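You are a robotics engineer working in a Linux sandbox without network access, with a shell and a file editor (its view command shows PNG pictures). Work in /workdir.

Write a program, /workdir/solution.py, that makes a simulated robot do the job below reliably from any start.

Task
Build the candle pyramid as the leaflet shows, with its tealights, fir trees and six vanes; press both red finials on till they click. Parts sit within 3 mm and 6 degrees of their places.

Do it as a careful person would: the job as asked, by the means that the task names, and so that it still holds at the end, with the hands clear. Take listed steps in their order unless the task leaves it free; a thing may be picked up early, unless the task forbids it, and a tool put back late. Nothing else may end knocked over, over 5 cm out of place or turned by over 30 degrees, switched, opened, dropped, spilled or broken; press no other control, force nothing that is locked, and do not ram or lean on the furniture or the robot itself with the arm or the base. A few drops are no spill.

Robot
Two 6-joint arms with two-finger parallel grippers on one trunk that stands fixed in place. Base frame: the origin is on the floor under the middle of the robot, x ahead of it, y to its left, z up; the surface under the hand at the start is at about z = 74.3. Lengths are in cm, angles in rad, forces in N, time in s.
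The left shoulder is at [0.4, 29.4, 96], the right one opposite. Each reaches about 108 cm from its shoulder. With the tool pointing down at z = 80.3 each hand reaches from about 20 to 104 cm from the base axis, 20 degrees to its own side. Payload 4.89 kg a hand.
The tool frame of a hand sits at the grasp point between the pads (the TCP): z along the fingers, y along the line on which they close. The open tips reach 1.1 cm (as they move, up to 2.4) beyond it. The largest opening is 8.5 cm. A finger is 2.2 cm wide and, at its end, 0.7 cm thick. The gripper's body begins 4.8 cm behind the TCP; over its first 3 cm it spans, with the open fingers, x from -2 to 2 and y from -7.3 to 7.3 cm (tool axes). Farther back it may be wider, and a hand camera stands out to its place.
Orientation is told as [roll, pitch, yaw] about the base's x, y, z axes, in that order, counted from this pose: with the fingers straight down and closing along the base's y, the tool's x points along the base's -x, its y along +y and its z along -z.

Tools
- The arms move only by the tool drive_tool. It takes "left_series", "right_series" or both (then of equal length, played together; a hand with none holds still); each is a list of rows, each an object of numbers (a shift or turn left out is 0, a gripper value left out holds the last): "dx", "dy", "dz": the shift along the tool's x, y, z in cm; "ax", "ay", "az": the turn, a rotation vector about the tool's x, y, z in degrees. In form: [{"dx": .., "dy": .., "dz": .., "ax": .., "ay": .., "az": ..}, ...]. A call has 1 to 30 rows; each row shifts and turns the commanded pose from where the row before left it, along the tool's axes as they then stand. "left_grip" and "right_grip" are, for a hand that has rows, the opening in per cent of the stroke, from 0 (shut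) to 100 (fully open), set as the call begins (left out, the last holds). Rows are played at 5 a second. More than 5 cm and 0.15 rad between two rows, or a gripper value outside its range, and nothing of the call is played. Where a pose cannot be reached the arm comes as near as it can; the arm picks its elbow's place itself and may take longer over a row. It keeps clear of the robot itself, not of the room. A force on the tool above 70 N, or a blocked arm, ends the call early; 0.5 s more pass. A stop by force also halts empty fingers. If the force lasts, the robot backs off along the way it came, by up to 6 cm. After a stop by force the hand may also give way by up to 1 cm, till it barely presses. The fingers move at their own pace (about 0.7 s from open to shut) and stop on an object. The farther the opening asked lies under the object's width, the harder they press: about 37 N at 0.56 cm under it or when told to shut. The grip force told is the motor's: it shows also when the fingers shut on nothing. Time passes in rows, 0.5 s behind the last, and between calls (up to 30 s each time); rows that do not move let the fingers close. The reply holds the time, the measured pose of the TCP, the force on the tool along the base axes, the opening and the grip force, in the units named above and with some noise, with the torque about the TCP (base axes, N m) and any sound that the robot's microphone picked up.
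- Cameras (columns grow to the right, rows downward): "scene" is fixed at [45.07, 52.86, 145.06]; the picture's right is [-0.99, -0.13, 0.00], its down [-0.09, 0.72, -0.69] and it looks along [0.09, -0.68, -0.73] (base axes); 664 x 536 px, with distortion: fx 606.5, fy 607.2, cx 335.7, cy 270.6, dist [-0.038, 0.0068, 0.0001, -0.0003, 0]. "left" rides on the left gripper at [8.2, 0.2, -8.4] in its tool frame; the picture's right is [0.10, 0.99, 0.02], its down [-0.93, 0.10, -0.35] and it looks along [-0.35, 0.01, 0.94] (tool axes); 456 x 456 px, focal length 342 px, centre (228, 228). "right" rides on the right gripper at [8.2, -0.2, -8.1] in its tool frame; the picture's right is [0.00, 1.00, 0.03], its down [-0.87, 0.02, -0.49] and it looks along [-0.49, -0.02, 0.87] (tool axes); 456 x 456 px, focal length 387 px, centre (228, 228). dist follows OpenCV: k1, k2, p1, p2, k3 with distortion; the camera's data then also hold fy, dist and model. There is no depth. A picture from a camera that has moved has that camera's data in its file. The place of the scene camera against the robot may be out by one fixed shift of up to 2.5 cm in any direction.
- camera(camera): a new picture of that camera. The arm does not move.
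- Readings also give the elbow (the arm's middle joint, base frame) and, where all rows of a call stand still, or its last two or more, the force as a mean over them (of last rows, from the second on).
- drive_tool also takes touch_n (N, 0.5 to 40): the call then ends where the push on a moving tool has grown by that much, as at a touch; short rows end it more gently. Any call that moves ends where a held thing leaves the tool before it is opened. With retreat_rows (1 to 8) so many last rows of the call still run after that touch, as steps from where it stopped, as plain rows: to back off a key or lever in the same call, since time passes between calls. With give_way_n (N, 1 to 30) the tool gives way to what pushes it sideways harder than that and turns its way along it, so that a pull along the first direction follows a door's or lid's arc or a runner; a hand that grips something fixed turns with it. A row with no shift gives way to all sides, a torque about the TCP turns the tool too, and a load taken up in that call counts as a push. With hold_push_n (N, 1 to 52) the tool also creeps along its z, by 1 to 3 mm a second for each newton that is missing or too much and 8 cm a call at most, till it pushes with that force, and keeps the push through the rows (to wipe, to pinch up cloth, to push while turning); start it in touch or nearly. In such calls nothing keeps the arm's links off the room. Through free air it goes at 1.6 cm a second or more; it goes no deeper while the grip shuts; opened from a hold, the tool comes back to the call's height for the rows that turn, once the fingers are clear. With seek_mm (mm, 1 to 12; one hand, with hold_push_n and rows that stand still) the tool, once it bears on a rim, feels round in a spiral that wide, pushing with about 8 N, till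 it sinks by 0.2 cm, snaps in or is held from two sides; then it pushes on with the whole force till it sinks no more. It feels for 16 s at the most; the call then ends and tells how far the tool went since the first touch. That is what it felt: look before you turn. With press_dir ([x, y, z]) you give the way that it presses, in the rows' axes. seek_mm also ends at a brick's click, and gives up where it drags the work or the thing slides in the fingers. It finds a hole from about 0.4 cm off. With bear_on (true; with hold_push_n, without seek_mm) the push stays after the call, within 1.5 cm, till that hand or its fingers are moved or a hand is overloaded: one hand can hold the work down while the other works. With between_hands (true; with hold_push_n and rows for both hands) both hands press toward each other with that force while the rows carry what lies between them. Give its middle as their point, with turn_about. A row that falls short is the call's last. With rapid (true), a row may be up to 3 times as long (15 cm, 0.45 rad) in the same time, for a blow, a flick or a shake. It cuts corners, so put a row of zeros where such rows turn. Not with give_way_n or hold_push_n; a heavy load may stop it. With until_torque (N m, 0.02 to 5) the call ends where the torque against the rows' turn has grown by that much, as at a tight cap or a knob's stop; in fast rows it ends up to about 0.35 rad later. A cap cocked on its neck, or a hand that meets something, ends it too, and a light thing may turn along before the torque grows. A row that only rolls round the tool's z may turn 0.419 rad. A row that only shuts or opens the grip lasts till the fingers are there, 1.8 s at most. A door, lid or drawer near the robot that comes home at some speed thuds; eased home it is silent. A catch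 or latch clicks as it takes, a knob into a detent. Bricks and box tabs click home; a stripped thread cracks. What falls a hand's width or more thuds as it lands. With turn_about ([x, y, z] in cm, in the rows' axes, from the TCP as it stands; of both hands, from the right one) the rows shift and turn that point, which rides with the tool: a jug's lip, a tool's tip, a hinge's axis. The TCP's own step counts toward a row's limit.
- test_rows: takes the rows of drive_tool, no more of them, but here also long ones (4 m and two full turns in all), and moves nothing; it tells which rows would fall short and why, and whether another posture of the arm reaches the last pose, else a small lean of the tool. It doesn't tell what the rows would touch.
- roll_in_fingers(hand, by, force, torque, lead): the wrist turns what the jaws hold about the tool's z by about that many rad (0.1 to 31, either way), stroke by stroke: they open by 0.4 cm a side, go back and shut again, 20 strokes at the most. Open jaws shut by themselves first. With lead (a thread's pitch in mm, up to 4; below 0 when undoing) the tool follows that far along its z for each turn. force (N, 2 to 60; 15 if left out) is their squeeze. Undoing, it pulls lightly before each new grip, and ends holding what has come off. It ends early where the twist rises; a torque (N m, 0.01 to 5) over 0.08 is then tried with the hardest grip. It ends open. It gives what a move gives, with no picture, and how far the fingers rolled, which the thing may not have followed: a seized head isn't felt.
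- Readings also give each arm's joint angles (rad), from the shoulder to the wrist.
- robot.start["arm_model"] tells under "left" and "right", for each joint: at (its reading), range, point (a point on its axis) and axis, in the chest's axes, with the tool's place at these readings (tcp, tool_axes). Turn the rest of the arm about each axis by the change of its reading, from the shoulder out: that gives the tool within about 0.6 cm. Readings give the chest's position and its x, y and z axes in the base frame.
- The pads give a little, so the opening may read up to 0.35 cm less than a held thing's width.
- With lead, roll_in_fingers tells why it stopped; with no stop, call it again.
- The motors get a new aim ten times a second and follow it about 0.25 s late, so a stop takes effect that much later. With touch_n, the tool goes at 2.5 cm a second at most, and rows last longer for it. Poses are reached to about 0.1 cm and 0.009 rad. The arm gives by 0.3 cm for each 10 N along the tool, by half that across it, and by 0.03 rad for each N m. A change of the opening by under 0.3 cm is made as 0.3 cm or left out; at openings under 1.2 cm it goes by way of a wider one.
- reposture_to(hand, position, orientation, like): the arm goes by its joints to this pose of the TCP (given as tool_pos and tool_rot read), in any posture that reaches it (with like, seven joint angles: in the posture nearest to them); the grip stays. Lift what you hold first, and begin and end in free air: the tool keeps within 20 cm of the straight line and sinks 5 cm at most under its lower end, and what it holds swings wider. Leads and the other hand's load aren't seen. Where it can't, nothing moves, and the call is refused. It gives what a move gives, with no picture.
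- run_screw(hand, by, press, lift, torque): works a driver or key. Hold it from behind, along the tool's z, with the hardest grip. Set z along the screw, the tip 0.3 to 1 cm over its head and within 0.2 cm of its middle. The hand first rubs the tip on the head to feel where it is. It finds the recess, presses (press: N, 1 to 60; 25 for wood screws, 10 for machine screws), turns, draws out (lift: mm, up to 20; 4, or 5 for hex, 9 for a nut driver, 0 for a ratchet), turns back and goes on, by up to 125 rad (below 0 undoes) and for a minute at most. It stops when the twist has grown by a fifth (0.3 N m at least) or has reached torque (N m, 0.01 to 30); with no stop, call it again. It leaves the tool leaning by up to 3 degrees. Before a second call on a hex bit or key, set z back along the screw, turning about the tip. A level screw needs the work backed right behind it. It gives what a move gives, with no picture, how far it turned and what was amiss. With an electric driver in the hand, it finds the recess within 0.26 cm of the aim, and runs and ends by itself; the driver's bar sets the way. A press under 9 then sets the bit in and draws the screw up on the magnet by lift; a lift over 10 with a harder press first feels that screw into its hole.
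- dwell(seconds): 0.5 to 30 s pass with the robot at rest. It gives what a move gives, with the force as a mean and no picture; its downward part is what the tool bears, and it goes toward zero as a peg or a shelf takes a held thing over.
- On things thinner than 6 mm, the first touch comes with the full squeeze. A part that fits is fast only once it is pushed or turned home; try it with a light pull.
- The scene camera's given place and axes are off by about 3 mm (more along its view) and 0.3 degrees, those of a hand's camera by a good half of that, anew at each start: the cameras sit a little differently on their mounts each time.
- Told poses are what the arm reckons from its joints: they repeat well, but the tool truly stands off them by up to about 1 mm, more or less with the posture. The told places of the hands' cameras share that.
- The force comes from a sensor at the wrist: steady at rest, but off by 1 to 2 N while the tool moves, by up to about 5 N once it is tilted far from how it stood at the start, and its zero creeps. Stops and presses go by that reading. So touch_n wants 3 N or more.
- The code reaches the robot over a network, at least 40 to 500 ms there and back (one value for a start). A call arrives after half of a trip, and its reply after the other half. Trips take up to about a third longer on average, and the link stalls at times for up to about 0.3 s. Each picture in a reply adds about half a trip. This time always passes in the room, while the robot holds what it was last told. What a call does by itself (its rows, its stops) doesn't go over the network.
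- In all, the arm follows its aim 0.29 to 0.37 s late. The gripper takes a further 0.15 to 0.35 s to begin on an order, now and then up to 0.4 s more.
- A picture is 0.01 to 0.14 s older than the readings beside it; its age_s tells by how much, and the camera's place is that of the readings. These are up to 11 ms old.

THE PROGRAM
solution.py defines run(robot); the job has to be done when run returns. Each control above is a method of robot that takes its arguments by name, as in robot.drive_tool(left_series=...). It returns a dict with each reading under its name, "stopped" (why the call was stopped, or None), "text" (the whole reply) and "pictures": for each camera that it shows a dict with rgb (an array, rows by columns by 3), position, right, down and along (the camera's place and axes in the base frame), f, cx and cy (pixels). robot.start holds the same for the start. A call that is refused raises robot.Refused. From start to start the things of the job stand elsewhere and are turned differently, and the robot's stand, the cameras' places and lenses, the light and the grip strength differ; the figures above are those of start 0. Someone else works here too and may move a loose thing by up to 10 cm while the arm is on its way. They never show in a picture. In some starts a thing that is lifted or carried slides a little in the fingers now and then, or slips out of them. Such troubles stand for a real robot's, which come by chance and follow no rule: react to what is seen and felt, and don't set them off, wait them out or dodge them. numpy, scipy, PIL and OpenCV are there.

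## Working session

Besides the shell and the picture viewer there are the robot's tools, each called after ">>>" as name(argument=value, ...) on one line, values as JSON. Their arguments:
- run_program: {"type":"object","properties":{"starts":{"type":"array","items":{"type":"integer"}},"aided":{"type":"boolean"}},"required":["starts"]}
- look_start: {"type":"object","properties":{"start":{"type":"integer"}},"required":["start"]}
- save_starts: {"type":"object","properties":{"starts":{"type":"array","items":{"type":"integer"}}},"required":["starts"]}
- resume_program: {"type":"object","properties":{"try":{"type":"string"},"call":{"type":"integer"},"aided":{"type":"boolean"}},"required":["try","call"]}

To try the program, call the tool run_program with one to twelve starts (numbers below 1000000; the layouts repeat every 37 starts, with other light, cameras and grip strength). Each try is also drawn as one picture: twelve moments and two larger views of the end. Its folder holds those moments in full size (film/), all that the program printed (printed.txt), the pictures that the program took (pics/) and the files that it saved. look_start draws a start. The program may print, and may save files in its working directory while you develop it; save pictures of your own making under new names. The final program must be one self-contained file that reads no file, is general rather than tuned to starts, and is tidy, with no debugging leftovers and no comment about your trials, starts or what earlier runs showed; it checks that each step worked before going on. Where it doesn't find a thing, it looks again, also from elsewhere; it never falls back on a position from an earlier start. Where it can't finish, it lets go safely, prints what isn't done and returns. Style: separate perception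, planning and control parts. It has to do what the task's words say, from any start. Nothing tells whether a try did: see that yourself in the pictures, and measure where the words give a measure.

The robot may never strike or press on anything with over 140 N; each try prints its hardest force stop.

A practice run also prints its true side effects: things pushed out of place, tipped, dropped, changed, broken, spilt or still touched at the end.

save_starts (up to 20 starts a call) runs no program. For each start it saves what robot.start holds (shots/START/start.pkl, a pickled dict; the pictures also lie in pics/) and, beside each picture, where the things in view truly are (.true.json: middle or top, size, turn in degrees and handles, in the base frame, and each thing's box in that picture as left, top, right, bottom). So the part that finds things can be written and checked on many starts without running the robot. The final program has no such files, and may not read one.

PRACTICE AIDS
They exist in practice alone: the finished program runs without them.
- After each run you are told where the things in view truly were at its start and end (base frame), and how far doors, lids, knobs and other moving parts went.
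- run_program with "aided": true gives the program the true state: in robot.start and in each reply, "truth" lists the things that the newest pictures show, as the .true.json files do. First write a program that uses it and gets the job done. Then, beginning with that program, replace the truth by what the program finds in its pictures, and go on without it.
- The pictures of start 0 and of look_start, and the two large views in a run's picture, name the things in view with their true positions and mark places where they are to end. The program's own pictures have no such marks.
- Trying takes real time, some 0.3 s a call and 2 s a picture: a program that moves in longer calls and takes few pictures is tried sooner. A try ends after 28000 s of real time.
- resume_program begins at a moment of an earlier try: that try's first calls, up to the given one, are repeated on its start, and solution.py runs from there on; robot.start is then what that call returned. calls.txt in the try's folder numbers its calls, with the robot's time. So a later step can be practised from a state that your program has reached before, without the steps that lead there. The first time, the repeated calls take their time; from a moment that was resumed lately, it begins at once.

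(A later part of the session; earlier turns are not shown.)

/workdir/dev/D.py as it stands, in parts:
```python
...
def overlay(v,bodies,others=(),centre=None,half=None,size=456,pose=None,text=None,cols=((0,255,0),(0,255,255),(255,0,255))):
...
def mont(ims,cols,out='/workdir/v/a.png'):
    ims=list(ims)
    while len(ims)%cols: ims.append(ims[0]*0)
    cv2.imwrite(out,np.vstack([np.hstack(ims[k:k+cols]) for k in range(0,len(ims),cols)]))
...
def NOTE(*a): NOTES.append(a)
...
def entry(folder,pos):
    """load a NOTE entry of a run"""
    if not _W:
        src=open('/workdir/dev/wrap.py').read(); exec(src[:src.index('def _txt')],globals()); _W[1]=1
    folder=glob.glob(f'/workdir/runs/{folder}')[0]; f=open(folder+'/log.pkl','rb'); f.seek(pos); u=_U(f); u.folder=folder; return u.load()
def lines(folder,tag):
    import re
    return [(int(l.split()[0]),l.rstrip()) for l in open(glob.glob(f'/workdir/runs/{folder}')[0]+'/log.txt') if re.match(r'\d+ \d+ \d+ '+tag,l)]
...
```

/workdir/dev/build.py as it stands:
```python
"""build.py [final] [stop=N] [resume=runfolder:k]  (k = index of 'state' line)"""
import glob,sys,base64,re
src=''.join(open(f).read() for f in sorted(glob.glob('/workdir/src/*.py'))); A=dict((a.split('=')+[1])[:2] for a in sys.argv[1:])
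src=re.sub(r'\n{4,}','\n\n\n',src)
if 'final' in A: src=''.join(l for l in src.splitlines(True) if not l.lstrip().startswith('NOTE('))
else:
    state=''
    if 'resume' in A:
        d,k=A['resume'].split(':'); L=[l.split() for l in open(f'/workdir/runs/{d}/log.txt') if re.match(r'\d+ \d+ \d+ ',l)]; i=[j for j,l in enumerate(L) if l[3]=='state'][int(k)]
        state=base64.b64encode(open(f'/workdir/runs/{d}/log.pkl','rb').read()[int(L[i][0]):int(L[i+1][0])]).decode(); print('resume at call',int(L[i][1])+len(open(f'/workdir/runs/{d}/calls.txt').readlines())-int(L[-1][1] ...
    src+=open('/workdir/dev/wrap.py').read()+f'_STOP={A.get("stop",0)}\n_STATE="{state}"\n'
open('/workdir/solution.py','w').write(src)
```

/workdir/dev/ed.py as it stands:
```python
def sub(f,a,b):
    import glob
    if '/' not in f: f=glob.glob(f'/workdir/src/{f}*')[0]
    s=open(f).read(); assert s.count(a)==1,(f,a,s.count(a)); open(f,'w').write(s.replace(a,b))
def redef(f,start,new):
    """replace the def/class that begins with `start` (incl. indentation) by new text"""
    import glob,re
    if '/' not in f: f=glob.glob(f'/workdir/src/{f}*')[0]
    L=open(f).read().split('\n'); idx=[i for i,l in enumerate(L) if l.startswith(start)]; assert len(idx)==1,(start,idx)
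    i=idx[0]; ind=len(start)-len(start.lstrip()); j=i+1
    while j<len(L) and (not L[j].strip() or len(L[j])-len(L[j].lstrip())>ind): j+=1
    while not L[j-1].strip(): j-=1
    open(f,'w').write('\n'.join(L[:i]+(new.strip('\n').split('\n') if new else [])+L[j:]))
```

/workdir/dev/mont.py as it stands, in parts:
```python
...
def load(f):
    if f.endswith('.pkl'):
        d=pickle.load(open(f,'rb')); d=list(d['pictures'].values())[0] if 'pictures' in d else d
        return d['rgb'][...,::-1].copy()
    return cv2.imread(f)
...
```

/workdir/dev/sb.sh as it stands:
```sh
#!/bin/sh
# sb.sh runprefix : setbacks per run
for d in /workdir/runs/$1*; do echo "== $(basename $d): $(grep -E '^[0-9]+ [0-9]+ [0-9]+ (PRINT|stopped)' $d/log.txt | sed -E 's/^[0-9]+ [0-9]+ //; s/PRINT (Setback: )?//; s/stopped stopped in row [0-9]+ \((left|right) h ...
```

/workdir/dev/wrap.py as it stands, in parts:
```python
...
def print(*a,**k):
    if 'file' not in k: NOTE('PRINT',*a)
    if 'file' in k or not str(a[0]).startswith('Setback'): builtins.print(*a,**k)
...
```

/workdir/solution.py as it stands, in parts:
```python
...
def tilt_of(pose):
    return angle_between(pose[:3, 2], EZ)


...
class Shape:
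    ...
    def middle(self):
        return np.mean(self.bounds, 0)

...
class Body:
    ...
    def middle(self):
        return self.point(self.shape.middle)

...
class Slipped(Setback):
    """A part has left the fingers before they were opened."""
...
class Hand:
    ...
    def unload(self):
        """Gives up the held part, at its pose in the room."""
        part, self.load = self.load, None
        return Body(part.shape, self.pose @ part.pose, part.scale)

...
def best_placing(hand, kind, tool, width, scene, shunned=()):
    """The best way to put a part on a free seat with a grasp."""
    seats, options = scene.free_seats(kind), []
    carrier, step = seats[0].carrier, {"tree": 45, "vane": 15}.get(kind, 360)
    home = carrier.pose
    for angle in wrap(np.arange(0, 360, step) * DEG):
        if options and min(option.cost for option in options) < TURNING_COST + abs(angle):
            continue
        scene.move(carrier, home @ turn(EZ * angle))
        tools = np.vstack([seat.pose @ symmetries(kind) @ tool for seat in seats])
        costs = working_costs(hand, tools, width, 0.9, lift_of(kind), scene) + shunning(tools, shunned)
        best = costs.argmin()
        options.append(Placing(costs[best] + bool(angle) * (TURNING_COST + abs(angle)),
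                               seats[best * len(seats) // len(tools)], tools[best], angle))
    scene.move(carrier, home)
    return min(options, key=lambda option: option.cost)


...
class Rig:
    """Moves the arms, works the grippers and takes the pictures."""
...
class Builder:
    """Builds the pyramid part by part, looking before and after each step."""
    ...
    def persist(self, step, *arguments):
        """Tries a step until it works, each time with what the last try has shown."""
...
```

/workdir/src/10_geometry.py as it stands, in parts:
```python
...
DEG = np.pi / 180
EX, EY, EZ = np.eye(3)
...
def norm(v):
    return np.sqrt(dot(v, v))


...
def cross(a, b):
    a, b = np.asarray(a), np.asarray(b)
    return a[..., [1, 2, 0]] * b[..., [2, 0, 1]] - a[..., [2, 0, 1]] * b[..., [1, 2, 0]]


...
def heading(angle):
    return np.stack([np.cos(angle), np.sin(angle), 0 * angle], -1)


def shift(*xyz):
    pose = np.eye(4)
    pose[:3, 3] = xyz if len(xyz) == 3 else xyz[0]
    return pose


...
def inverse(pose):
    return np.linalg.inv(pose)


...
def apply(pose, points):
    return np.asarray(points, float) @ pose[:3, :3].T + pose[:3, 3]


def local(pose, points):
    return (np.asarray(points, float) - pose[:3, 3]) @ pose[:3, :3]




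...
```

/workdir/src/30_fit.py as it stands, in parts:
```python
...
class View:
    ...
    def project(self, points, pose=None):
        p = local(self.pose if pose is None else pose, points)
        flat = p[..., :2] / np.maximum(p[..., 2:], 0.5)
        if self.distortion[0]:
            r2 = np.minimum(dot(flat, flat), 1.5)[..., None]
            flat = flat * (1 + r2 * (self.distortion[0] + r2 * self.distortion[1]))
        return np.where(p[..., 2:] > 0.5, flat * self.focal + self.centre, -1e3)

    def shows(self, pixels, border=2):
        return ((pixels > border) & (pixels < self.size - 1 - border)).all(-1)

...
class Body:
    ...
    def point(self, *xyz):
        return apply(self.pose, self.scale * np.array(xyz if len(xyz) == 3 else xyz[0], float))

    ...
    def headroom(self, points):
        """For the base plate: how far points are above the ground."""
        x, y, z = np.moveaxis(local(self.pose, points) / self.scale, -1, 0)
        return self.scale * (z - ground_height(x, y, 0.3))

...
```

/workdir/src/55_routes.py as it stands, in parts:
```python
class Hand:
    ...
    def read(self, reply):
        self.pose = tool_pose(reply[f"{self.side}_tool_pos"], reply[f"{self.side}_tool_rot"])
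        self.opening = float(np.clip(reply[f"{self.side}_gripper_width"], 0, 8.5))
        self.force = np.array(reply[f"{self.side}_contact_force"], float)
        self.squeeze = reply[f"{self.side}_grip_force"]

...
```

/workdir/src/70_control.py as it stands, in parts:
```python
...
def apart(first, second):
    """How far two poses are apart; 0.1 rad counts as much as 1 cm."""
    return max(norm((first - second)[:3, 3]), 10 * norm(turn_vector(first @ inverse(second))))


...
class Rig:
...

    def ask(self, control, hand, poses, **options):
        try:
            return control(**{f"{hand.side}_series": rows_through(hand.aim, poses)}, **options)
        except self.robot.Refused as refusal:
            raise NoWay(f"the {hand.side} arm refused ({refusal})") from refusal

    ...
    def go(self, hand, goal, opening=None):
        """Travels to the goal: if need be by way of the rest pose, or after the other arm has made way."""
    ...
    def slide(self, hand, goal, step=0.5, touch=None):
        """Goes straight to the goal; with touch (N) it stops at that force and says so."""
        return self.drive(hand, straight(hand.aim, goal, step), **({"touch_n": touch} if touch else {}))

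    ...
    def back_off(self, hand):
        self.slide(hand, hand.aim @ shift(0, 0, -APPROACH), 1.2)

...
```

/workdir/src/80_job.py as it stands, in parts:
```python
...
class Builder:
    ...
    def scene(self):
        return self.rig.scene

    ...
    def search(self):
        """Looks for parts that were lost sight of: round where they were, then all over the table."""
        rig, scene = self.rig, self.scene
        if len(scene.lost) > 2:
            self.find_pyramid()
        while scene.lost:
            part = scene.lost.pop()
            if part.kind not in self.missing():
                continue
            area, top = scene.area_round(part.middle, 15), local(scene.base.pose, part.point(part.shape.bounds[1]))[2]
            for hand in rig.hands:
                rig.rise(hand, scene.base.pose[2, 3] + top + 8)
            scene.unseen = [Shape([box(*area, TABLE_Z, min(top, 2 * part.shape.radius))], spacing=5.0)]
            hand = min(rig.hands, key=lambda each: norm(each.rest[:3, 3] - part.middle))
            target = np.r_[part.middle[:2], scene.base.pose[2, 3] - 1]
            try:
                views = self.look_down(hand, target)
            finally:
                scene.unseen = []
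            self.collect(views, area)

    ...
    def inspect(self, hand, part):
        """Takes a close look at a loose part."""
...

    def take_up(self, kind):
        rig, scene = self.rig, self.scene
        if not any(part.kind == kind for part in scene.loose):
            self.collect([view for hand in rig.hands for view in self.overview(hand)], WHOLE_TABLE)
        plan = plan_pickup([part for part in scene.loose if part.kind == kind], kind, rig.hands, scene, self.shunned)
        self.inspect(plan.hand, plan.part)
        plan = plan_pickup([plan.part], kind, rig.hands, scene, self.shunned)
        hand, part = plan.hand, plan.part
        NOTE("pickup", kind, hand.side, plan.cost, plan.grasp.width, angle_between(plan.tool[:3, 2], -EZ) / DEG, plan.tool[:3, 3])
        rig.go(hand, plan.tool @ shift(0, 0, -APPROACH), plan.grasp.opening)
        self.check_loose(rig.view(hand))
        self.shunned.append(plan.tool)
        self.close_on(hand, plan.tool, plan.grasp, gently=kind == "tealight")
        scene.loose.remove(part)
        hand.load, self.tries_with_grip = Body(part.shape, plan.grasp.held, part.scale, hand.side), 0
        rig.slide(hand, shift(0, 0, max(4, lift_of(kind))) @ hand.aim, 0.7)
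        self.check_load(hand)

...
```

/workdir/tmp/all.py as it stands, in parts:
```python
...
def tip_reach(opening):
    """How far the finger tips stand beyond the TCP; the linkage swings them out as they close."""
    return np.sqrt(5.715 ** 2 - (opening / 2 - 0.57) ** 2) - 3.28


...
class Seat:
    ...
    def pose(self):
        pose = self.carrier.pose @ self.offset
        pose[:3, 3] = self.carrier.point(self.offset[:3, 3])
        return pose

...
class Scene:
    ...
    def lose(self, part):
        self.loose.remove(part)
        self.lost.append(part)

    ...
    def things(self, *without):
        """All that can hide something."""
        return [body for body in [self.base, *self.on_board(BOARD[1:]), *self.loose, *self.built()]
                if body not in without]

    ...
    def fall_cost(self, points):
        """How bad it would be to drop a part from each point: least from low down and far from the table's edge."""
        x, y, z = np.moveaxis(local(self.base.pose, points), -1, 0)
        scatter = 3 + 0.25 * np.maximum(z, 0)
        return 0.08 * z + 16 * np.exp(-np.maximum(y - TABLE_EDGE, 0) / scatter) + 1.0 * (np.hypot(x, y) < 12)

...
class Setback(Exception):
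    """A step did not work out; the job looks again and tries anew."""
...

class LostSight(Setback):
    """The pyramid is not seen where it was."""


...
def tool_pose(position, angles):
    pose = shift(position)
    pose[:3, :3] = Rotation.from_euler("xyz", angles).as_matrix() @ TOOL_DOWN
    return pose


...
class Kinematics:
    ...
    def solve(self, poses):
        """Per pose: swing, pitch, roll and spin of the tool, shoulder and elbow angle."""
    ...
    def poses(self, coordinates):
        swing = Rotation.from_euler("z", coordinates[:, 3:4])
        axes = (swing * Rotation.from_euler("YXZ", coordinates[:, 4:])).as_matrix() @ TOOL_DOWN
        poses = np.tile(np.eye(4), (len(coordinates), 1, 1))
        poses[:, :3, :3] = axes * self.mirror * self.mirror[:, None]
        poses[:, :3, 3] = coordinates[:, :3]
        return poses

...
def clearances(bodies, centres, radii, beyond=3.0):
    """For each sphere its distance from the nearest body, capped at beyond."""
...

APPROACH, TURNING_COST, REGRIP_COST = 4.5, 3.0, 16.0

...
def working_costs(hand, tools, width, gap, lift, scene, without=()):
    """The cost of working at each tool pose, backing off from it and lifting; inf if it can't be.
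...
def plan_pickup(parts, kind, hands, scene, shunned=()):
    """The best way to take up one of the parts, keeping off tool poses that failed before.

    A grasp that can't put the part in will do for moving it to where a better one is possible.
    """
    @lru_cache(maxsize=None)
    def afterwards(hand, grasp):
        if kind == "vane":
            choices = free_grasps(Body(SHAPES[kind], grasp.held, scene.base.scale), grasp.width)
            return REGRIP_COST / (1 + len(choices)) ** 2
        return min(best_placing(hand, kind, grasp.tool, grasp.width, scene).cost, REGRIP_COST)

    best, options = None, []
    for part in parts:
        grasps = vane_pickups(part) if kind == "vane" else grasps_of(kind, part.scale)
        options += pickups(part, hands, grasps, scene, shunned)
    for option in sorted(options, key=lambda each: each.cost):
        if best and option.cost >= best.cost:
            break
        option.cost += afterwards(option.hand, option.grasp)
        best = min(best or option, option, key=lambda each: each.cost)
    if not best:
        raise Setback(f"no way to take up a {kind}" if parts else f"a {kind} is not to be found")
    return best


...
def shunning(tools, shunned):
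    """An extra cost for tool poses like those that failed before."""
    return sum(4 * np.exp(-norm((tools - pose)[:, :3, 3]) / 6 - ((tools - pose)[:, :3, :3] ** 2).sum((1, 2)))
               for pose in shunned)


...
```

>>> run_program(starts=[18,19,20,25,35,36])

```text
start 18: the program ran to its end; ended at 1764 s after 974 calls; force stops 0; side effects: none; picture: runs/028_start18/film.png
truly, at the start (base frame, cm): red tealight middle [63.3, 7.4, 76.4], turned 42.0 degrees; red tealight middle [62.0, 0.3, 76.4], turned -36.0 degrees; red tealight middle [50.4, -1.2, 76.4], turned -102.0 degrees; red tealight middle [60.9, -13.8, 76.4], turned -20.0 degrees; turntable with spindle middle [78.7, 17.0, 85.8], turned -91.0 degrees; green fir tree middle [69.3, 15.5, 78.6], turned -118.0 degrees; green fir tree middle [61.6, 17.4, 78.6], turned 64.0 degrees; green fir tree middle [84.0, 29.3, 78.6], turned 43.0 degrees; turned post middle [78.8, 25.7, 83.5], turned -91.0 degrees; turned post middle [78.9, 31.6, 83.5], turned -91.0 degrees; brown crossbar middle [54.2, -3.5, 76.9], turned 89.0 degrees; slotted vane hub middle [83.6, -32.8, 77.5], turned 79.0 degrees; wooden vane middle [55.1, -24.0, 77.2], turned -91.0 degrees; wooden vane middle [50.1, -34.8, 75.7], turned -52.0 degrees; wooden vane middle [62.7, -24.1, 77.2], turned -91.0 degrees; wooden vane middle [57.8, -45.8, 75.7], turned 140.0 degrees
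truly, at the end (base frame, cm): red tealight middle [69.4, -9.8, 78.3], turned 14.0 degrees; red tealight middle [69.6, 2.3, 78.3], turned -94.0 degrees; red tealight middle [79.3, -10.0, 78.3], turned -90.0 degrees; red tealight middle [79.5, 2.1, 78.3], turned 1.0 degrees; turntable with spindle middle [74.4, -3.9, 86.7], turned -158.0 degrees; green fir tree middle [73.4, -1.4, 81.4], turned -5.0 degrees; green fir tree middle [77.1, -4.3, 81.4], turned -11.0 degrees; turned post middle [74.2, -13.5, 83.9], turned -123.0 degrees; turned post middle [74.6, 5.9, 83.9], turned -132.0 degrees; brown crossbar middle [74.4, -3.9, 90.1], turned 89.0 degrees; slotted vane hub middle [74.5, -3.9, 96.5], turned -153.0 degrees; wooden vane middle [74.7, 2.1, 96.1], turned 88.0 degrees; wooden vane middle [69.1, -6.7, 96.1], turned -152.0 degrees; wooden vane middle [69.4, -0.7, 96.1], turned 148.0 degrees; wooden vane middle [79.8, -1.1, 96.1], turned 27.0 degrees; wooden vane middle [79.6, -7.1, 96.1], turned -33.0 degrees
The pyramid is built.

start 19: the program ran to its end; ended at 627 s after 322 calls; force stops 0; side effects: none; picture: runs/028_start19/film.png
truly, at the start (base frame, cm): red tealight middle [55.1, 14.5, 76.6], turned 120.0 degrees; red tealight middle [45.5, -5.6, 76.6], turned -31.0 degrees; red tealight middle [43.5, -10.8, 76.6], turned -141.0 degrees; red tealight middle [43.0, -18.8, 76.6], turned -62.0 degrees; turntable with spindle middle [62.0, 11.3, 85.9], turned -91.0 degrees; green fir tree middle [48.2, 5.8, 78.8], turned -22.0 degrees; green fir tree middle [45.8, 10.9, 78.8], turned -128.0 degrees; green fir tree middle [58.1, 21.6, 78.8], turned -134.0 degrees; turned post middle [62.2, 19.9, 83.6], turned -173.0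 degrees; turned post middle [62.4, 25.6, 83.6], turned -91.0 degrees; brown crossbar middle [38.8, -10.3, 77.1], turned 75.0 degrees; slotted vane hub middle [67.0, -38.2, 77.7], turned 33.0 degrees; wooden vane middle [37.7, -32.6, 76.8], turned 2.0 degrees; wooden vane middle [36.6, -48.5, 76.0], turned 21.0 degrees; wooden vane middle [46.0, -28.9, 77.5], turned -91.0 degrees; wooden vane middle [45.7, -40.8, 77.5], turned -91.0 degrees
truly, at the end (base frame, cm): red tealight middle [52.6, -14.9, 78.5], turned 70.0 degrees; red tealight middle [53.0, -3.0, 78.5], turned -85.0 degrees; red tealight middle [62.4, -15.2, 78.5], turned -164.0 degrees; red tealight middle [62.7, -3.3, 78.5], turned -46.0 degrees; turntable with spindle middle [57.7, -9.1, 86.7], turned -103.0 degrees; green fir tree middle [58.5, -11.7, 81.5], turned 13.0 degrees; green fir tree middle [55.2, -8.5, 81.5], turned -153.0 degrees; slotted vane hub middle [67.0, -38.2, 77.7], turned 33.0 degrees; wooden vane middle [37.7, -32.6, 76.8], turned 2.0 degrees; wooden vane middle [36.7, -48.5, 76.0], turned 22.0 degrees; wooden vane middle [46.0, -28.9, 77.5], turned -91.0 degrees; wooden vane middle [45.7, -40.8, 77.5], turned -91.0 degrees; wooden vane middle [53.5, -29.1, 77.5], turned -91.0 degrees; wooden vane middle [54.6, -43.3, 76.8], turned 135.0 degrees; checked napkin middle [63.1, -59.4, 76.6], its own corners [[64.9, -55.6, 75.0], [71.4, -62.0, 77.2], [57.7, -62.7, 75.1], [59.1, -51.7, 75.1]], 22% lying open
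Stopped: no way to take up a tree. Not done: 1 x tree, 2 x post, 1 x crossbar, 2 x finial, 1 x hub, 6 x vane.

start 20: the program ran to its end; ended at 1704 s after 862 calls; force stops 0; side effects: none; picture: runs/028_start20/film.png
truly, at the start (base frame, cm): red tealight middle [46.1, -0.2, 76.2], turned -158.0 degrees; red tealight middle [48.0, -4.6, 76.2], turned -42.0 degrees; red tealight middle [35.9, -18.2, 75.8], turned -120.0 degrees; red tealight middle [48.3, -14.1, 76.2], turned -171.0 degrees; turntable with spindle middle [62.4, 12.9, 85.5], turned -85.0 degrees; green fir tree middle [51.0, 6.4, 78.4], turned -75.0 degrees; green fir tree middle [56.6, 9.3, 78.4], turned 144.0 degrees; green fir tree middle [57.0, 34.3, 77.6], turned -120.0 degrees; turned post middle [61.6, 21.5, 83.2], turned -85.0 degrees; turned post middle [61.3, 30.2, 83.1], turned -55.0 degrees; brown crossbar middle [41.4, -8.0, 76.7], turned 89.0 degrees; slotted vane hub middle [67.0, -34.4, 77.3], turned 159.0 degrees; wooden vane middle [41.4, -28.3, 76.4], turned 161.0 degrees; wooden vane middle [39.7, -51.3, 75.6], turned -53.0 degrees; wooden vane middle [39.7, -37.0, 75.7], turned -163.0 degrees; wooden vane middle [53.8, -44.0, 76.4], turned -115.0 degrees
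truly, at the end (base frame, cm): red tealight middle [65.8, -13.4, 78.1], turned -173.0 degrees; red tealight middle [56.1, -14.3, 78.1], turned -87.0 degrees; red tealight middle [55.0, -2.5, 78.1], turned -103.0 degrees; red tealight middle [64.7, -1.6, 78.1], turned -154.0 degrees; turntable with spindle middle [60.4, -8.0, 86.4], turned -130.0 degrees; green fir tree middle [60.0, -10.6, 81.1], turned -65.0 degrees; green fir tree middle [62.9, -7.0, 81.1], turned 21.0 degrees; green fir tree middle [58.4, -6.3, 81.1], turned -179.0 degrees; turned post middle [59.6, 1.6, 83.7], turned -120.0 degrees; turned post middle [61.3, -17.5, 83.7], turned -100.0 degrees; brown crossbar middle [60.4, -8.0, 89.8], turned 95.0 degrees; slotted vane hub middle [60.4, -8.0, 96.0], turned 43.0 degrees; wooden vane middle [41.4, -28.3, 76.4], turned 161.0 degrees; wooden vane middle [59.1, -2.2, 95.5], turned 103.0 degrees; wooden vane middle [54.7, -6.2, 95.8], turned 163.0 degrees; wooden vane middle [61.8, -13.8, 95.8], turned -77.0 degrees
Stopped: no way to take up a vane. Not done: 1 x vane.

start 25: the program ran to its end; ended at 1787 s after 974 calls; force stops 0; side effects: none; picture: runs/028_start25/film.png
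truly, at the start (base frame, cm): red tealight middle [44.5, 12.8, 75.8], turned -56.0 degrees; red tealight middle [43.0, 21.4, 75.8], turned 107.0 degrees; red tealight middle [35.3, 13.8, 75.8], turned 8.0 degrees; red tealight middle [50.4, -8.9, 75.8], turned 68.0 degrees; turntable with spindle middle [50.5, 24.3, 85.4], turned 102.0 degrees; green fir tree middle [53.6, 18.3, 78.2], turned -174.0 degrees; green fir tree middle [44.3, 6.6, 78.2], turned -123.0 degrees; green fir tree middle [52.8, 34.6, 78.2], turned 90.0 degrees; turned post middle [59.1, 31.9, 83.1], turned -79.0 degrees; turned post middle [58.0, 37.8, 83.1], turned -79.0 degrees; brown crossbar middle [39.4, -2.2, 76.4], turned 109.0 degrees; slotted vane hub middle [72.7, -24.4, 77.0], turned 176.0 degrees; wooden vane middle [45.8, -23.0, 76.8], turned -79.0 degrees; wooden vane middle [48.1, -35.3, 76.8], turned -79.0 degrees; wooden vane middle [42.2, -39.6, 75.2], turned -79.0 degrees; wooden vane middle [54.0, -32.1, 76.1], turned 96.0 degrees
truly, at the end (base frame, cm): red tealight middle [57.1, -5.7, 77.8], turned -60.0 degrees; red tealight middle [67.1, -3.8, 77.8], turned 85.0 degrees; red tealight middle [64.7, 8.4, 77.8], turned 13.0 degrees; red tealight middle [54.8, 6.4, 77.8], turned 102.0 degrees; turntable with spindle middle [60.9, 1.2, 86.4], turned 30.0 degrees; green fir tree middle [62.3, 3.6, 81.0], turned 87.0 degrees; green fir tree middle [62.3, -1.2, 81.0], turned -56.0 degrees; green fir tree middle [58.2, 1.3, 81.0], turned 37.0 degrees; turned post middle [59.0, 11.1, 83.6], turned -120.0 degrees; turned post middle [62.9, -8.5, 83.6], turned -117.0 degrees; brown crossbar middle [60.9, 1.3, 90.0], turned 101.0 degrees; slotted vane hub middle [61.0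, 1.3, 96.5], turned 47.0 degrees; wooden vane middle [67.0, -0.1, 96.1], turned -13.0 degrees; wooden vane middle [62.8, -4.7, 96.1], turned -73.0 degrees; wooden vane middle [65.2, 5.8, 96.1], turned 47.0 degrees; wooden vane middle [59.1, 7.2, 96.1], turned 107.0 degrees
The pyramid is built.

start 35: the program ran to its end; ended at 1898 s after 906 calls; force stops 0; side effects: none; picture: runs/028_start35/film.png
truly, at the start (base frame, cm): red tealight middle [49.7, 16.5, 75.6], turned 106.0 degrees; red tealight middle [52.8, 7.6, 75.6], turned 3.0 degrees; red tealight middle [52.1, 2.1, 75.6], turned 154.0 degrees; red tealight middle [44.8, -5.8, 75.6], turned -97.0 degrees; turntable with spindle middle [67.2, 29.8, 85.1], turned -81.0 degrees; green fir tree middle [53.8, 28.4, 77.9], turned -18.0 degrees; green fir tree middle [48.6, 22.6, 77.9], turned -113.0 degrees; green fir tree middle [57.6, 35.3, 77.9], turned 100.0 degrees; turned post middle [65.9, 38.5, 82.8], turned -81.0 degrees; turned post middle [65.0, 44.3, 82.8], turned -81.0 degrees; brown crossbar middle [46.4, 5.1, 76.1], turned 99.0 degrees; slotted vane hub middle [77.4, -21.3, 76.8], turned -99.0 degrees; wooden vane middle [51.1, -14.5, 75.9], turned 69.0 degrees; wooden vane middle [49.5, -31.8, 75.1], turned 140.0 degrees; wooden vane middle [58.4, -13.9, 76.5], turned -81.0 degrees; wooden vane middle [60.3, -26.1, 76.5], turned -81.0 degrees
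truly, at the end (base frame, cm): red tealight middle [72.4, 3.0, 77.5], turned 112.0 degrees; red tealight middle [60.7, 13.5, 77.5], turned 71.0 degrees; red tealight middle [62.6, 1.4, 77.5], turned 105.0 degrees; red tealight middle [70.6, 15.1, 77.5], turned -82.0 degrees; turntable with spindle middle [66.6, 8.2, 86.0], turned -126.0 degrees; green fir tree middle [66.3, 5.5, 80.6], turned 41.0 degrees; green fir tree middle [69.1, 9.4, 80.6], turned 82.0 degrees; green fir tree middle [64.4, 9.9, 80.6], turned 55.0 degrees; turned post middle [65.1, 17.9, 83.2], turned -118.0 degrees; turned post middle [68.1, -1.5, 83.2], turned -123.0 degrees; brown crossbar middle [66.6, 8.2, 89.5], turned 99.0 degrees; slotted vane hub middle [66.6, 8.3, 95.9], turned 20.0 degrees; wooden vane middle [60.8, 6.2, 95.6], turned -160.0 degrees; wooden vane middle [72.3, 10.3, 95.6], turned 20.0 degrees; wooden vane middle [67.7, 14.3, 95.6], turned 80.0 degrees; wooden vane middle [71.2, 4.3, 95.6], turned -40.0 degrees
The pyramid is built.

start 36: the program ran to its end; ended at 2218 s after 1058 calls; force stops 0; side effects: none; picture: runs/028_start36/film.png
truly, at the start (base frame, cm): red tealight middle [56.4, 6.0, 75.0], turned 79.0 degrees; red tealight middle [55.9, 0.4, 75.0], turned -132.0 degrees; red tealight middle [54.5, -6.4, 75.0], turned 157.0 degrees; red tealight middle [52.8, -12.3, 75.0], turned 38.0 degrees; turntable with spindle middle [75.1, 13.9, 84.4], turned -101.0 degrees; green fir tree middle [65.5, 13.2, 77.3], turned 0.0 degrees; green fir tree middle [58.6, 11.4, 77.3], turned -77.0 degrees; green fir tree middle [71.3, 32.8, 77.3], turned 178.0 degrees; turned post middle [76.8, 22.4, 82.1], turned -101.0 degrees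; turned post middle [77.9, 28.1, 82.1], turned -101.0 degrees; brown crossbar middle [48.2, -2.5, 75.5], turned 79.0 degrees; slotted vane hub middle [68.0, -26.1, 76.2], turned -101.0 degrees; wooden vane middle [42.4, -24.2, 75.2], turned -129.0 degrees; wooden vane middle [34.7, -33.2, 74.9], turned 52.0 degrees; wooden vane middle [52.1, -23.4, 75.9], turned -101.0 degrees; wooden vane middle [48.4, -40.8, 74.5], turned -135.0 degrees
truly, at the end (base frame, cm): red tealight middle [61.3, -10.5, 76.9], turned 121.0 degrees; red tealight middle [63.6, 1.2, 76.9], turned -75.0 degrees; red tealight middle [70.9, -12.5, 76.9], turned 119.0 degrees; red tealight middle [73.2, -0.7, 76.9], turned 39.0 degrees; turntable with spindle middle [67.2, -5.7, 85.2], turned 116.0 degrees; green fir tree middle [65.0, -4.2, 80.0], turned -162.0 degrees; green fir tree middle [69.7, -4.6, 80.0], turned 35.0 degrees; turned post middle [69.2, 3.8, 82.5], turned -135.0 degrees; brown crossbar middle [67.3, -5.6, 88.7], turned 79.0 degrees; slotted vane hub middle [67.3, -5.7, 95.0], turned 26.0 degrees; wooden vane middle [72.7, -3.1, 94.6], turned 26.0 degrees; wooden vane middle [62.3, -2.3, 94.7], turned 146.0 degrees; wooden vane middle [61.9, -8.3, 94.7], turned -154.0 degrees; wooden vane middle [67.8, 0.3, 94.6], turned 86.0 degrees; wooden vane middle [72.2, -9.1, 94.6], turned -34.0 degrees; wooden vane middle [66.8, -11.7, 94.7], turned -94.0 degrees
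The pyramid is built.
```

```bash
cd /workdir; dev/sb.sh 028
```

```text
== 028_start18: 599 the post is not in the fingers.|668 the post is not over its place.|1764 The pyramid is built.|
== 028_start19: 522 : the held thing left the tool 1.28 0.10|522 a tree slipped out of the fingers.|610 no way to take up a tree.|610 no way to take up a tree.|610 no way to take up a tree.|610 no way to take up a tree.|610 no way to take up a tree.|610 no way to take up a tree.|610 no way to take up a tree.|610 no way to take up a tree.|610 no way to take up a tree.|610 Stopped: no way to take up a tree. Not done: 1 x tree, 2 x post, 1|
== 028_start20: 1686 no way to take up a vane.|1686 no way to take up a vane.|1686 no way to take up a vane.|1686 no way to take up a vane.|1686 no way to take up a vane.|1686 no way to take up a vane.|1686 no way to take up a vane.|1686 no way to take up a vane.|1686 no way to take up a vane.|1686 Stopped: no way to take up a vane. Not done: 1 x vane.|
== 028_start25: 1620 : the held thing left the tool 2.56 4.90|1626 the grip missed.|1787 The pyramid is built.|
== 028_start35: 1898 The pyramid is built.|
== 028_start36: 1179 a vane is no longer where it was.|1425 : the held thing left the tool 0.27 0.10|1425 a vane slipped out of the fingers.|2218 The pyramid is built.|
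```

```bash
cd /workdir/dev; grep -v "route\|there\|checked" ../runs/028_start19/log.txt | awk '$3>=480' | head -22 | cut -c1-170; cat > t.py <<'E'
from D import *
T=[]
for F,kind in (('028_start19','tree'),('028_start20','vane')):
    e=entry(F,lines(F,'collected')[-1][0]); V,sc=e[2],e[3]
    if kind=='vane': sc=entry(F,lines(F,'state')[-1][0])[1].scene
    st=entry(F,lines(F,'state')[-1][0])[1].scene
    p=[q for q in st.loose if q.kind==kind][0]; print(local(sc.base.pose,p.middle),sc.base.scale,(inverse(sc.base.pose)@p.pose)[:3,:3].T)
    V=sorted((v for v in V if v.shows(v.project(p.middle),20)),key=lambda v:norm(v.eye-p.middle))[:3]
    T+=[overlay(v,[p],[],p.middle,7,330,text=v.name) for v in V]
mont(T,3)
E
OMP_NUM_THREADS=1 python t.py
```

```text
519125 257 480 refit tree 0.53 [-0.01 -0.06 0.03] [-0.33 1.46 1.34] turntable 0.61 [-0.05 -0.00 0.01] [-0.00 0.03 -0.22]
526956 257 480 placed tree [-0.04 -0.01 0.00] [-0.07 1.57 0.00]
527201 257 480 state
572879 263 496 inspected tree 0.44 0.02 0.21
580276 263 496 pickup tree left 4.80 2.27 35.17 [45.05 10.88 79.56]
589190 269 514 gripped False 2.27 2.28 49.40 [0.30 -1.00 -0.90]
589424 271 516 refit tree 0.55 [0.02 -0.01 0.07] [-0.07 0.59 -0.03]
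596104 273 522 stopped stopped in row 17 (left hand): the held thing left the tool; the comma 1.28 0.10
596220 273 522 PRINT Setback: a tree slipped out of the fingers.
596453 286 540 tree [0.55 0.02 0.01 0.01]
596642 286 540 collected {}
606759 294 560 inspected tree 0.48 0.35 0.28
614158 294 560 pickup tree right 5.13 2.27 34.83 [47.84 5.16 79.54]
623250 300 578 gripped False 2.27 2.24 49.70 [0.40 -0.40 1.00]
623484 302 580 refit tree 0.41 [-0.05 0.05 -0.03] [0.61 -0.15 -0.08]
630248 312 601 refit tree 0.40 [-0.03 0.02 -0.00] [-0.15 -0.16 0.07] turntable 0.61 [-0.02 0.01 -0.02] [-0.08 0.04 4.85]
639079 313 604 miss [0.04 -0.01 -0.02]
639260 314 607 felt False 1.22 -0.02 [0.70 -0.10 2.30]
639492 318 610 refit tree 0.55 [0.02 -0.08 0.07] [-0.24 -0.03 8.07] turntable 0.63 [0.02 -0.03 0.03] [-0.01 -0.11 -2.54]
647323 318 610 placed tree [0.02 0.00 0.01] [0.02 0.12 -0.00]
647568 318 610 state
691050 318 610 PRINT Setback: no way to take up a tree.
[-22.28   0.37  -0.9 ] 0.9900041625366609 [[-0.15  0.09 -0.99]
 [ 0.37  0.93  0.03]
 [ 0.92 -0.36 -0.17]]
[ 18.61 -20.69  -0.88] 0.9935987870844315 [[-0.41 -0.91  0.09]
 [ 0.27 -0.21 -0.94]
 [ 0.87 -0.36  0.34]]
```

View /workdir/v/a.png

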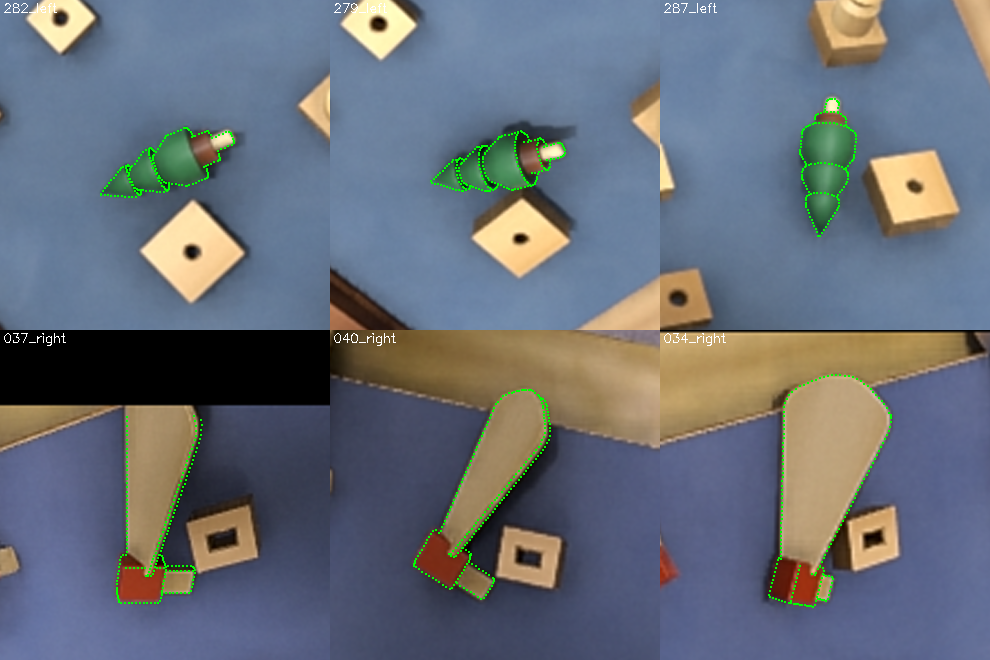

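```bash
cd /workdir/dev; cat > e.py <<'E'
from ed import *
sub('60','APPROACH, TURNING_COST, REGRIP_COST = 4.5, 3.0, 16.0','APPROACH, SHOVE, TURNING_COST, REGRIP_COST = 4.5, 3.0, 3.0, 16.0')
sub('60','''        raise Setback(f"no way to take up a {kind}" if parts else f"a {kind} is not to be found")
    return best
''','''        raise Hemmed(f"no way to take up a {kind}") if parts else Setback(f"a {kind} is not to be found")
    return best


def plan_shove(part, hands, scene, shunned):
    """A hand and two poses between which its shut fingers push a part out to where there is more room."""
    skin, ways = part.shape.skin, heading(np.arange(0, 360, 15) * DEG)
    surface = part.point(skin[::len(skin) // 200 + 1, :3])
    moved = surface + np.linspace(0, SHOVE, 6)[:, None, None, None] * ways[:, None]
    room = clearances(scene.things(part), moved, 0.0).min(-1)
    jam = np.maximum(-np.minimum(room, scene.base.headroom(moved).min(-1)), 0)
    way_costs = 20 * (jam.max(0) - jam[0]) + scene.fall_cost(moved[-1].mean(1)) - 2 * room[-1]
    chance, count, options = np.random.default_rng(len(shunned)), 2000, []
    for hand in hands:
        picks, spots = chance.integers(len(ways), size=count), chance.choice(surface, count)
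        swing = hand.kinematics.solve(tool_pose(part.middle, np.zeros(3)))[0, 0]
        angles = chance.normal((swing, 0, 0, 0), (0, 0.35, 0.2, 1), (count, 4))
        starts = hand.kinematics.poses(np.c_[spots - 1.5 * ways[picks] - 0.5 * EZ, angles]) @ shift(0, 0, -tip_reach(0))
        strokes = np.array([shift((SHOVE + 0.6) / 3 * way) for way in ways])[picks]
        costs = (way_costs[picks] + 2 * abs(cross(spots - part.middle, ways[picks])[:, 2]) + spots[:, 2]
                 + shunning(starts, shunned) + 0.3 * working_costs(hand, starts, 0, 0, 0, scene))
        ends, open_rows = starts, np.isfinite(costs)
        for _ in range(3):
            ends = strokes @ ends
            costs[open_rows] += 0.1 * working_costs(hand, ends[open_rows], 0, 0, 0, scene, [part])
        options.append((costs.min(), hand, starts[costs.argmin()], ends[costs.argmin()]))
    cost, *shove = min(options, key=lambda option: option[0])
    if not np.isfinite(cost):
        raise Setback(f"no way to get at a {part.kind}")
    return shove
''')
sub('50','''class LostSight(Setback):''','''class Hemmed(Setback):
    """There is no room for the fingers round a part."""


class LostSight(Setback):''')
sub('80','''        plan = plan_pickup([part for part in scene.loose if part.kind == kind], kind, rig.hands, scene, self.shunned)
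        self.inspect(plan.hand, plan.part)
        plan = plan_pickup([plan.part], kind, rig.hands, scene, self.shunned)
''','''        plan = self.choose([part for part in scene.loose if part.kind == kind], kind)
        self.inspect(plan.hand, plan.part)
        plan = self.choose([plan.part], kind)
''')
sub('80','''    def take_up(self, kind):''','''    def choose(self, parts, kind):
        """The best pickup of one of the parts. If all are hemmed in, it pushes one into the open for the next try."""
        try:
            return plan_pickup(parts, kind, self.rig.hands, self.scene, self.shunned)
        except Hemmed:
            self.shove(parts[0])
            raise

    def shove(self, part):
        rig = self.rig
        self.inspect(rig.nearest(part.middle), part)
        hand, start, end = plan_shove(part, rig.hands, self.scene, self.shunned)
        NOTE("shove", part.kind, hand.side, part.middle, start[:3, 3], start[:3, 2], (end - start)[:3, 3])
        self.shunned.append(start)
        rig.go(hand, start @ shift(0, 0, -APPROACH), 0)
        self.scene.lose(part)
        if not rig.slide(hand, start, 0.4, 4) or apart(hand.pose, start) < 0.5:
            rig.slide(hand, shift((end - start)[:3, 3]) @ hand.aim, 0.4, 4)
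        rig.back_off(hand)

    def take_up(self, kind):''')
s=open('/workdir/src/80_job.py').read(); a='min(rig.hands, key=lambda each: norm(each.rest[:3, 3] - part.middle))'; print(s.count(a)); open('/workdir/src/80_job.py','w').write(s.replace(a,'rig.nearest(part.middle)'))
sub('70','''    def ask(self,''','''    def nearest(self, point):
        return min(self.hands, key=lambda hand: norm(hand.rest[:3, 3] - point))

    def ask(self,''')
E
python e.py; cat > t.py <<'E'
from D import *
for F,kind in (('028_start19','tree'),('028_start20','vane')):
    b=entry(F,lines(F,'state')[-1][0])[1]; sc=b.scene; p=[q for q in sc.loose if q.kind==kind][0]; sh=[]
    print(local(sc.base.pose,p.middle))
    for i in range(3):
        t=time.time(); h,s,e=plan_shove(p,b.rig.hands,sc,sh); sh.append(s)
        print(h.side,local(sc.base.pose,apply(s,tip_reach(0)*EZ)),s[:3,2],(e-s)[:3,3]@sc.base.pose[:3,:3],round(time.time()-t,1))
E
OMP_NUM_THREADS=1 python t.py
```

```text
2
[-22.28   0.37  -0.9 ]
right [-24.86   2.83  -0.84] [-0.25  0.21 -0.94] [ 1.88 -3.07 -0.  ] 6.0
right [-20.45   1.12  -0.66] [ 0.38  0.47 -0.8 ] [-2.48 -2.61 -0.  ] 5.8
left [-26.34   2.15  -0.8 ] [ 0.03  0.25 -0.97] [ 3.16 -1.72 -0.  ] 5.9
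[ 18.61 -20.69  -0.88]
left [ 16.79 -20.22  -0.28] [ 0.04 -0.04 -1.  ] [ 3.59 -0.32 -0.  ] 5.2
left [ 15.91 -24.73   0.11] [ 0.38 -0.65 -0.66] [ 2.07  2.95 -0.  ] 5.2
left [ 16.87 -19.83  -0.28] [ 0.27 -0.12 -0.96] [ 3.38 -1.23  0.  ] 5.4
```

```bash
cd /workdir/dev; cat > e.py <<'E'
from ed import *
sub('60','''        options.append((costs.min(), hand, starts[costs.argmin()], ends[costs.argmin()]))''','''        best = costs.argmin()
        options.append((costs[best] + 0.04 * abs(part.middle[1] - hand.rest[1, 3]), hand, starts[best], ends[best]))''')
E
python e.py; cd ..; python dev/build.py; cat >> solution.py <<'E'
def _b(self):
    self.persist(self.survey)
    def worst(p):
        try: return plan_pickup([p],'vane',self.rig.hands,self.scene).cost
        except Setback: return 99
    for kind in ('vane','tree','finial','vane'):
        P=[p for p in self.scene.loose if p.kind==kind]
        p=max(P,key=worst) if kind=='vane' else max(P,key=lambda p:tilt_of(p.pose))
        print(kind,'before',p.middle,round(tilt_of(p.pose)/DEG),worst(p) if kind=='vane' else '')
        self.persist(self.shove,p); self.persist(self.search); q=self.scene.loose[-1]
        print('  after',q.kind,q.middle,round(tilt_of(q.pose)/DEG),worst(q) if kind=='vane' else '')
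Builder.build=_b
E
```

```text
(no output)
```

>>> run_program(starts=[20,28])

```text
start 20: the program ran to its end; ended at 277 s after 144 calls; force stops 0; side effects: none; picture: runs/029_start20/film.png
truly, at the start (base frame, cm): red tealight middle [46.1, -0.2, 76.2], turned -158.0 degrees; red tealight middle [48.0, -4.6, 76.2], turned -42.0 degrees; red tealight middle [35.9, -18.2, 75.8], turned -120.0 degrees; red tealight middle [48.3, -14.1, 76.2], turned -171.0 degrees; turntable with spindle middle [62.4, 12.9, 85.5], turned -85.0 degrees; green fir tree middle [51.0, 6.4, 78.4], turned -75.0 degrees; green fir tree middle [56.6, 9.3, 78.4], turned 144.0 degrees; green fir tree middle [57.0, 34.3, 77.6], turned -120.0 degrees; turned post middle [61.6, 21.5, 83.2], turned -85.0 degrees; turned post middle [61.3, 30.2, 83.1], turned -55.0 degrees; brown crossbar middle [41.4, -8.0, 76.7], turned 89.0 degrees; slotted vane hub middle [67.0, -34.4, 77.3], turned 159.0 degrees; wooden vane middle [41.4, -28.3, 76.4], turned 161.0 degrees; wooden vane middle [39.7, -51.3, 75.6], turned -53.0 degrees; wooden vane middle [39.7, -37.0, 75.7], turned -163.0 degrees; wooden vane middle [53.8, -44.0, 76.4], turned -115.0 degrees
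truly, at the end (base frame, cm): red tealight middle [46.1, -0.2, 76.2], turned -158.0 degrees; red tealight middle [48.0, -4.6, 76.2], turned -42.0 degrees; red tealight middle [35.9, -18.2, 75.8], turned -120.0 degrees; red tealight middle [48.3, -14.1, 76.2], turned -171.0 degrees; turntable with spindle middle [62.4, 12.9, 85.5], turned -85.0 degrees; green fir tree middle [46.7, 4.1, 76.4], turned -65.0 degrees; green fir tree middle [56.6, 9.3, 78.4], turned 144.0 degrees; green fir tree middle [57.0, 34.3, 77.6], turned -120.0 degrees; turned post middle [61.6, 21.5, 83.2], turned -85.0 degrees; turned post middle [61.3, 30.2, 83.1], turned -55.0 degrees; brown crossbar middle [41.4, -8.0, 76.7], turned 89.0 degrees; slotted vane hub middle [67.0, -34.4, 77.3], turned 159.0 degrees; wooden vane middle [42.3, -30.3, 76.4], turned 167.0 degrees; wooden vane middle [39.7, -51.3, 75.6], turned -53.0 degrees; wooden vane middle [39.8, -37.3, 75.7], turned -165.0 degrees; wooden vane middle [53.8, -44.0, 76.4], turned -115.0 degrees
vane before [ 41.47 -28.31  76.41] 71 99
  after vane [ 42.26 -30.32  76.45] 71 5.644189459031292
tree before [51.01  6.45 78.43] 1 
  after tree [46.8   4.14 76.37] 99 
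finial before [41.83 21.1  76.31] 91 
  after finial [44.92 20.44 76.27] 89 
vane before [ 39.79 -37.    75.65] 39 9.759682396241496
  after vane [ 39.8  -37.25  75.66] 39 9.545700717901076
The pyramid is built.

start 28: the program ran to its end; ended at 270 s after 145 calls; force stops 0; side effects: none; picture: runs/029_start28/film.png
truly, at the start (base frame, cm): red tealight middle [46.0, -8.3, 75.1], turned 39.0 degrees; red tealight middle [43.4, -14.2, 75.1], turned 117.0 degrees; red tealight middle [34.9, -4.1, 74.7], turned 172.0 degrees; red tealight middle [43.9, -27.0, 75.1], turned -63.0 degrees; turntable with spindle middle [64.6, 1.4, 84.2], turned -99.0 degrees; green fir tree middle [49.8, -0.2, 77.3], turned -109.0 degrees; green fir tree middle [58.6, 5.7, 77.3], turned -23.0 degrees; green fir tree middle [66.4, 22.3, 76.5], turned 36.0 degrees; turned post middle [65.9, 9.7, 82.0], turned -99.0 degrees; turned post middle [66.8, 15.3, 82.0], turned -99.0 degrees; brown crossbar middle [38.5, -16.6, 75.6], turned 88.0 degrees; slotted vane hub middle [60.2, -47.0, 76.2], turned -62.0 degrees; wooden vane middle [37.6, -39.4, 75.0], turned 84.0 degrees; wooden vane middle [29.6, -50.4, 74.7], turned 165.0 degrees; wooden vane middle [43.9, -35.8, 76.0], turned -99.0 degrees; wooden vane middle [38.2, -54.4, 74.8], turned -103.0 degrees
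truly, at the end (base frame, cm): red tealight middle [46.0, -8.3, 75.1], turned 39.0 degrees; red tealight middle [43.4, -14.2, 75.1], turned 117.0 degrees; red tealight middle [34.9, -4.1, 74.7], turned 172.0 degrees; red tealight middle [43.9, -27.0, 75.1], turned -63.0 degrees; turntable with spindle middle [64.6, 1.4, 84.2], turned -99.0 degrees; green fir tree middle [47.3, -4.0, 75.3], turned -2.0 degrees; green fir tree middle [58.6, 5.7, 77.3], turned -23.0 degrees; green fir tree middle [66.4, 22.3, 76.5], turned 36.0 degrees; turned post middle [65.9, 9.7, 82.0], turned -99.0 degrees; turned post middle [66.8, 15.3, 82.0], turned -99.0 degrees; brown crossbar middle [38.5, -16.6, 75.6], turned 88.0 degrees; slotted vane hub middle [60.2, -47.0, 76.2], turned -62.0 degrees; wooden vane middle [40.0, -38.7, 75.3], turned 91.0 degrees; wooden vane middle [29.6, -50.4, 74.7], turned 165.0 degrees; wooden vane middle [43.9, -35.8, 76.0], turned -99.0 degrees; wooden vane middle [37.5, -57.8, 74.5], turned -109.0 degrees
vane before [ 38.05 -54.4   74.87] 62 15.787184448847697
  after vane [ 37.45 -57.84  74.48] 73 10.442085931890572
tree before [49.74 -0.18 77.3 ] 0 
  after tree [47.23 -4.04 75.3 ] 98 
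finial before [39.39  4.97 75.28] 93 
  after finial [41.45  4.37 75.23] 90 
vane before [ 37.51 -39.47  75.07] 38 12.01810385836459
  after vane [ 40.   -38.72  75.34] 71 10.461103595512489
The pyramid is built.
```

```bash
cd /workdir; python dev/build.py; for d in runs/01[89]_* runs/02[0-8]_*; do n=$(grep -h "slipped out\|not in the fingers" $d/log.txt 2>/dev/null | sed 's/.*Setback: \(a\|the\) //; s/ .*//' | tr '\n' ' '); [ -n "$n" ] && echo -n "${d#runs/}: $n| "; done; echo; ls -d runs/01[89]_* runs/02[0-8]_* | wc -l
```

```text
018_start0: vane vane | 020_start14: post | 020_start24: hub | 021_start11: hub | 021_start25: tealight | 021_start8: finial finial vane | 021_start9: crossbar | 022_start11: finial | 022_start18: finial | 023_start11: tree | 023_start16: vane vane vane | 024_start21: vane | 024_start26: tealight tealight tealight | 026_start28: post | 027_start28: vane vane | 028_start18: post | 028_start19: tree | 028_start36: vane | 
60
```

```bash
cd /workdir; cat > dev/stress.py <<'E'
_d=Rig.drive; _R={}
def _drive(s,hand,poses,opening=None,**k):
    r=_R.setdefault('r',np.random.default_rng(int(abs(s.robot.start['left_tool_pos'][0])*1000)+_SEED))
    if hand.load and len(poses)>14 and not k and r.random()<{'tealight':.25,'vane':.13,'finial':.4}.get(hand.load.kind,.3):
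        i=int(r.uniform(.3,1)*(len(poses)-5)); _d(s,hand,poses[:i]); L=hand.load; hand.load=None
        _d(s,hand,poses[i:i+5],hand.opening+1.2); hand.load=L; s.scene.lost.append(hand.unload())
        raise Slipped(f"DROP {L.kind} {local(s.scene.base.pose,s.scene.lost[-1].middle).round()}")
    return _d(s,hand,poses,opening,**k)
Rig.drive=_drive
E
cd dev; python - <<'E'
from ed import *
sub('60','(0, 0.35, 0.2, 1), (count, 4))','(0, 0.5, 0.3, 1), (count, 4))')
sub('60','2000, []','3000, []')
E
cd ..; python dev/build.py; (echo "_SEED=1"; cat dev/stress.py) >> solution.py
```

```text
(no output)
```

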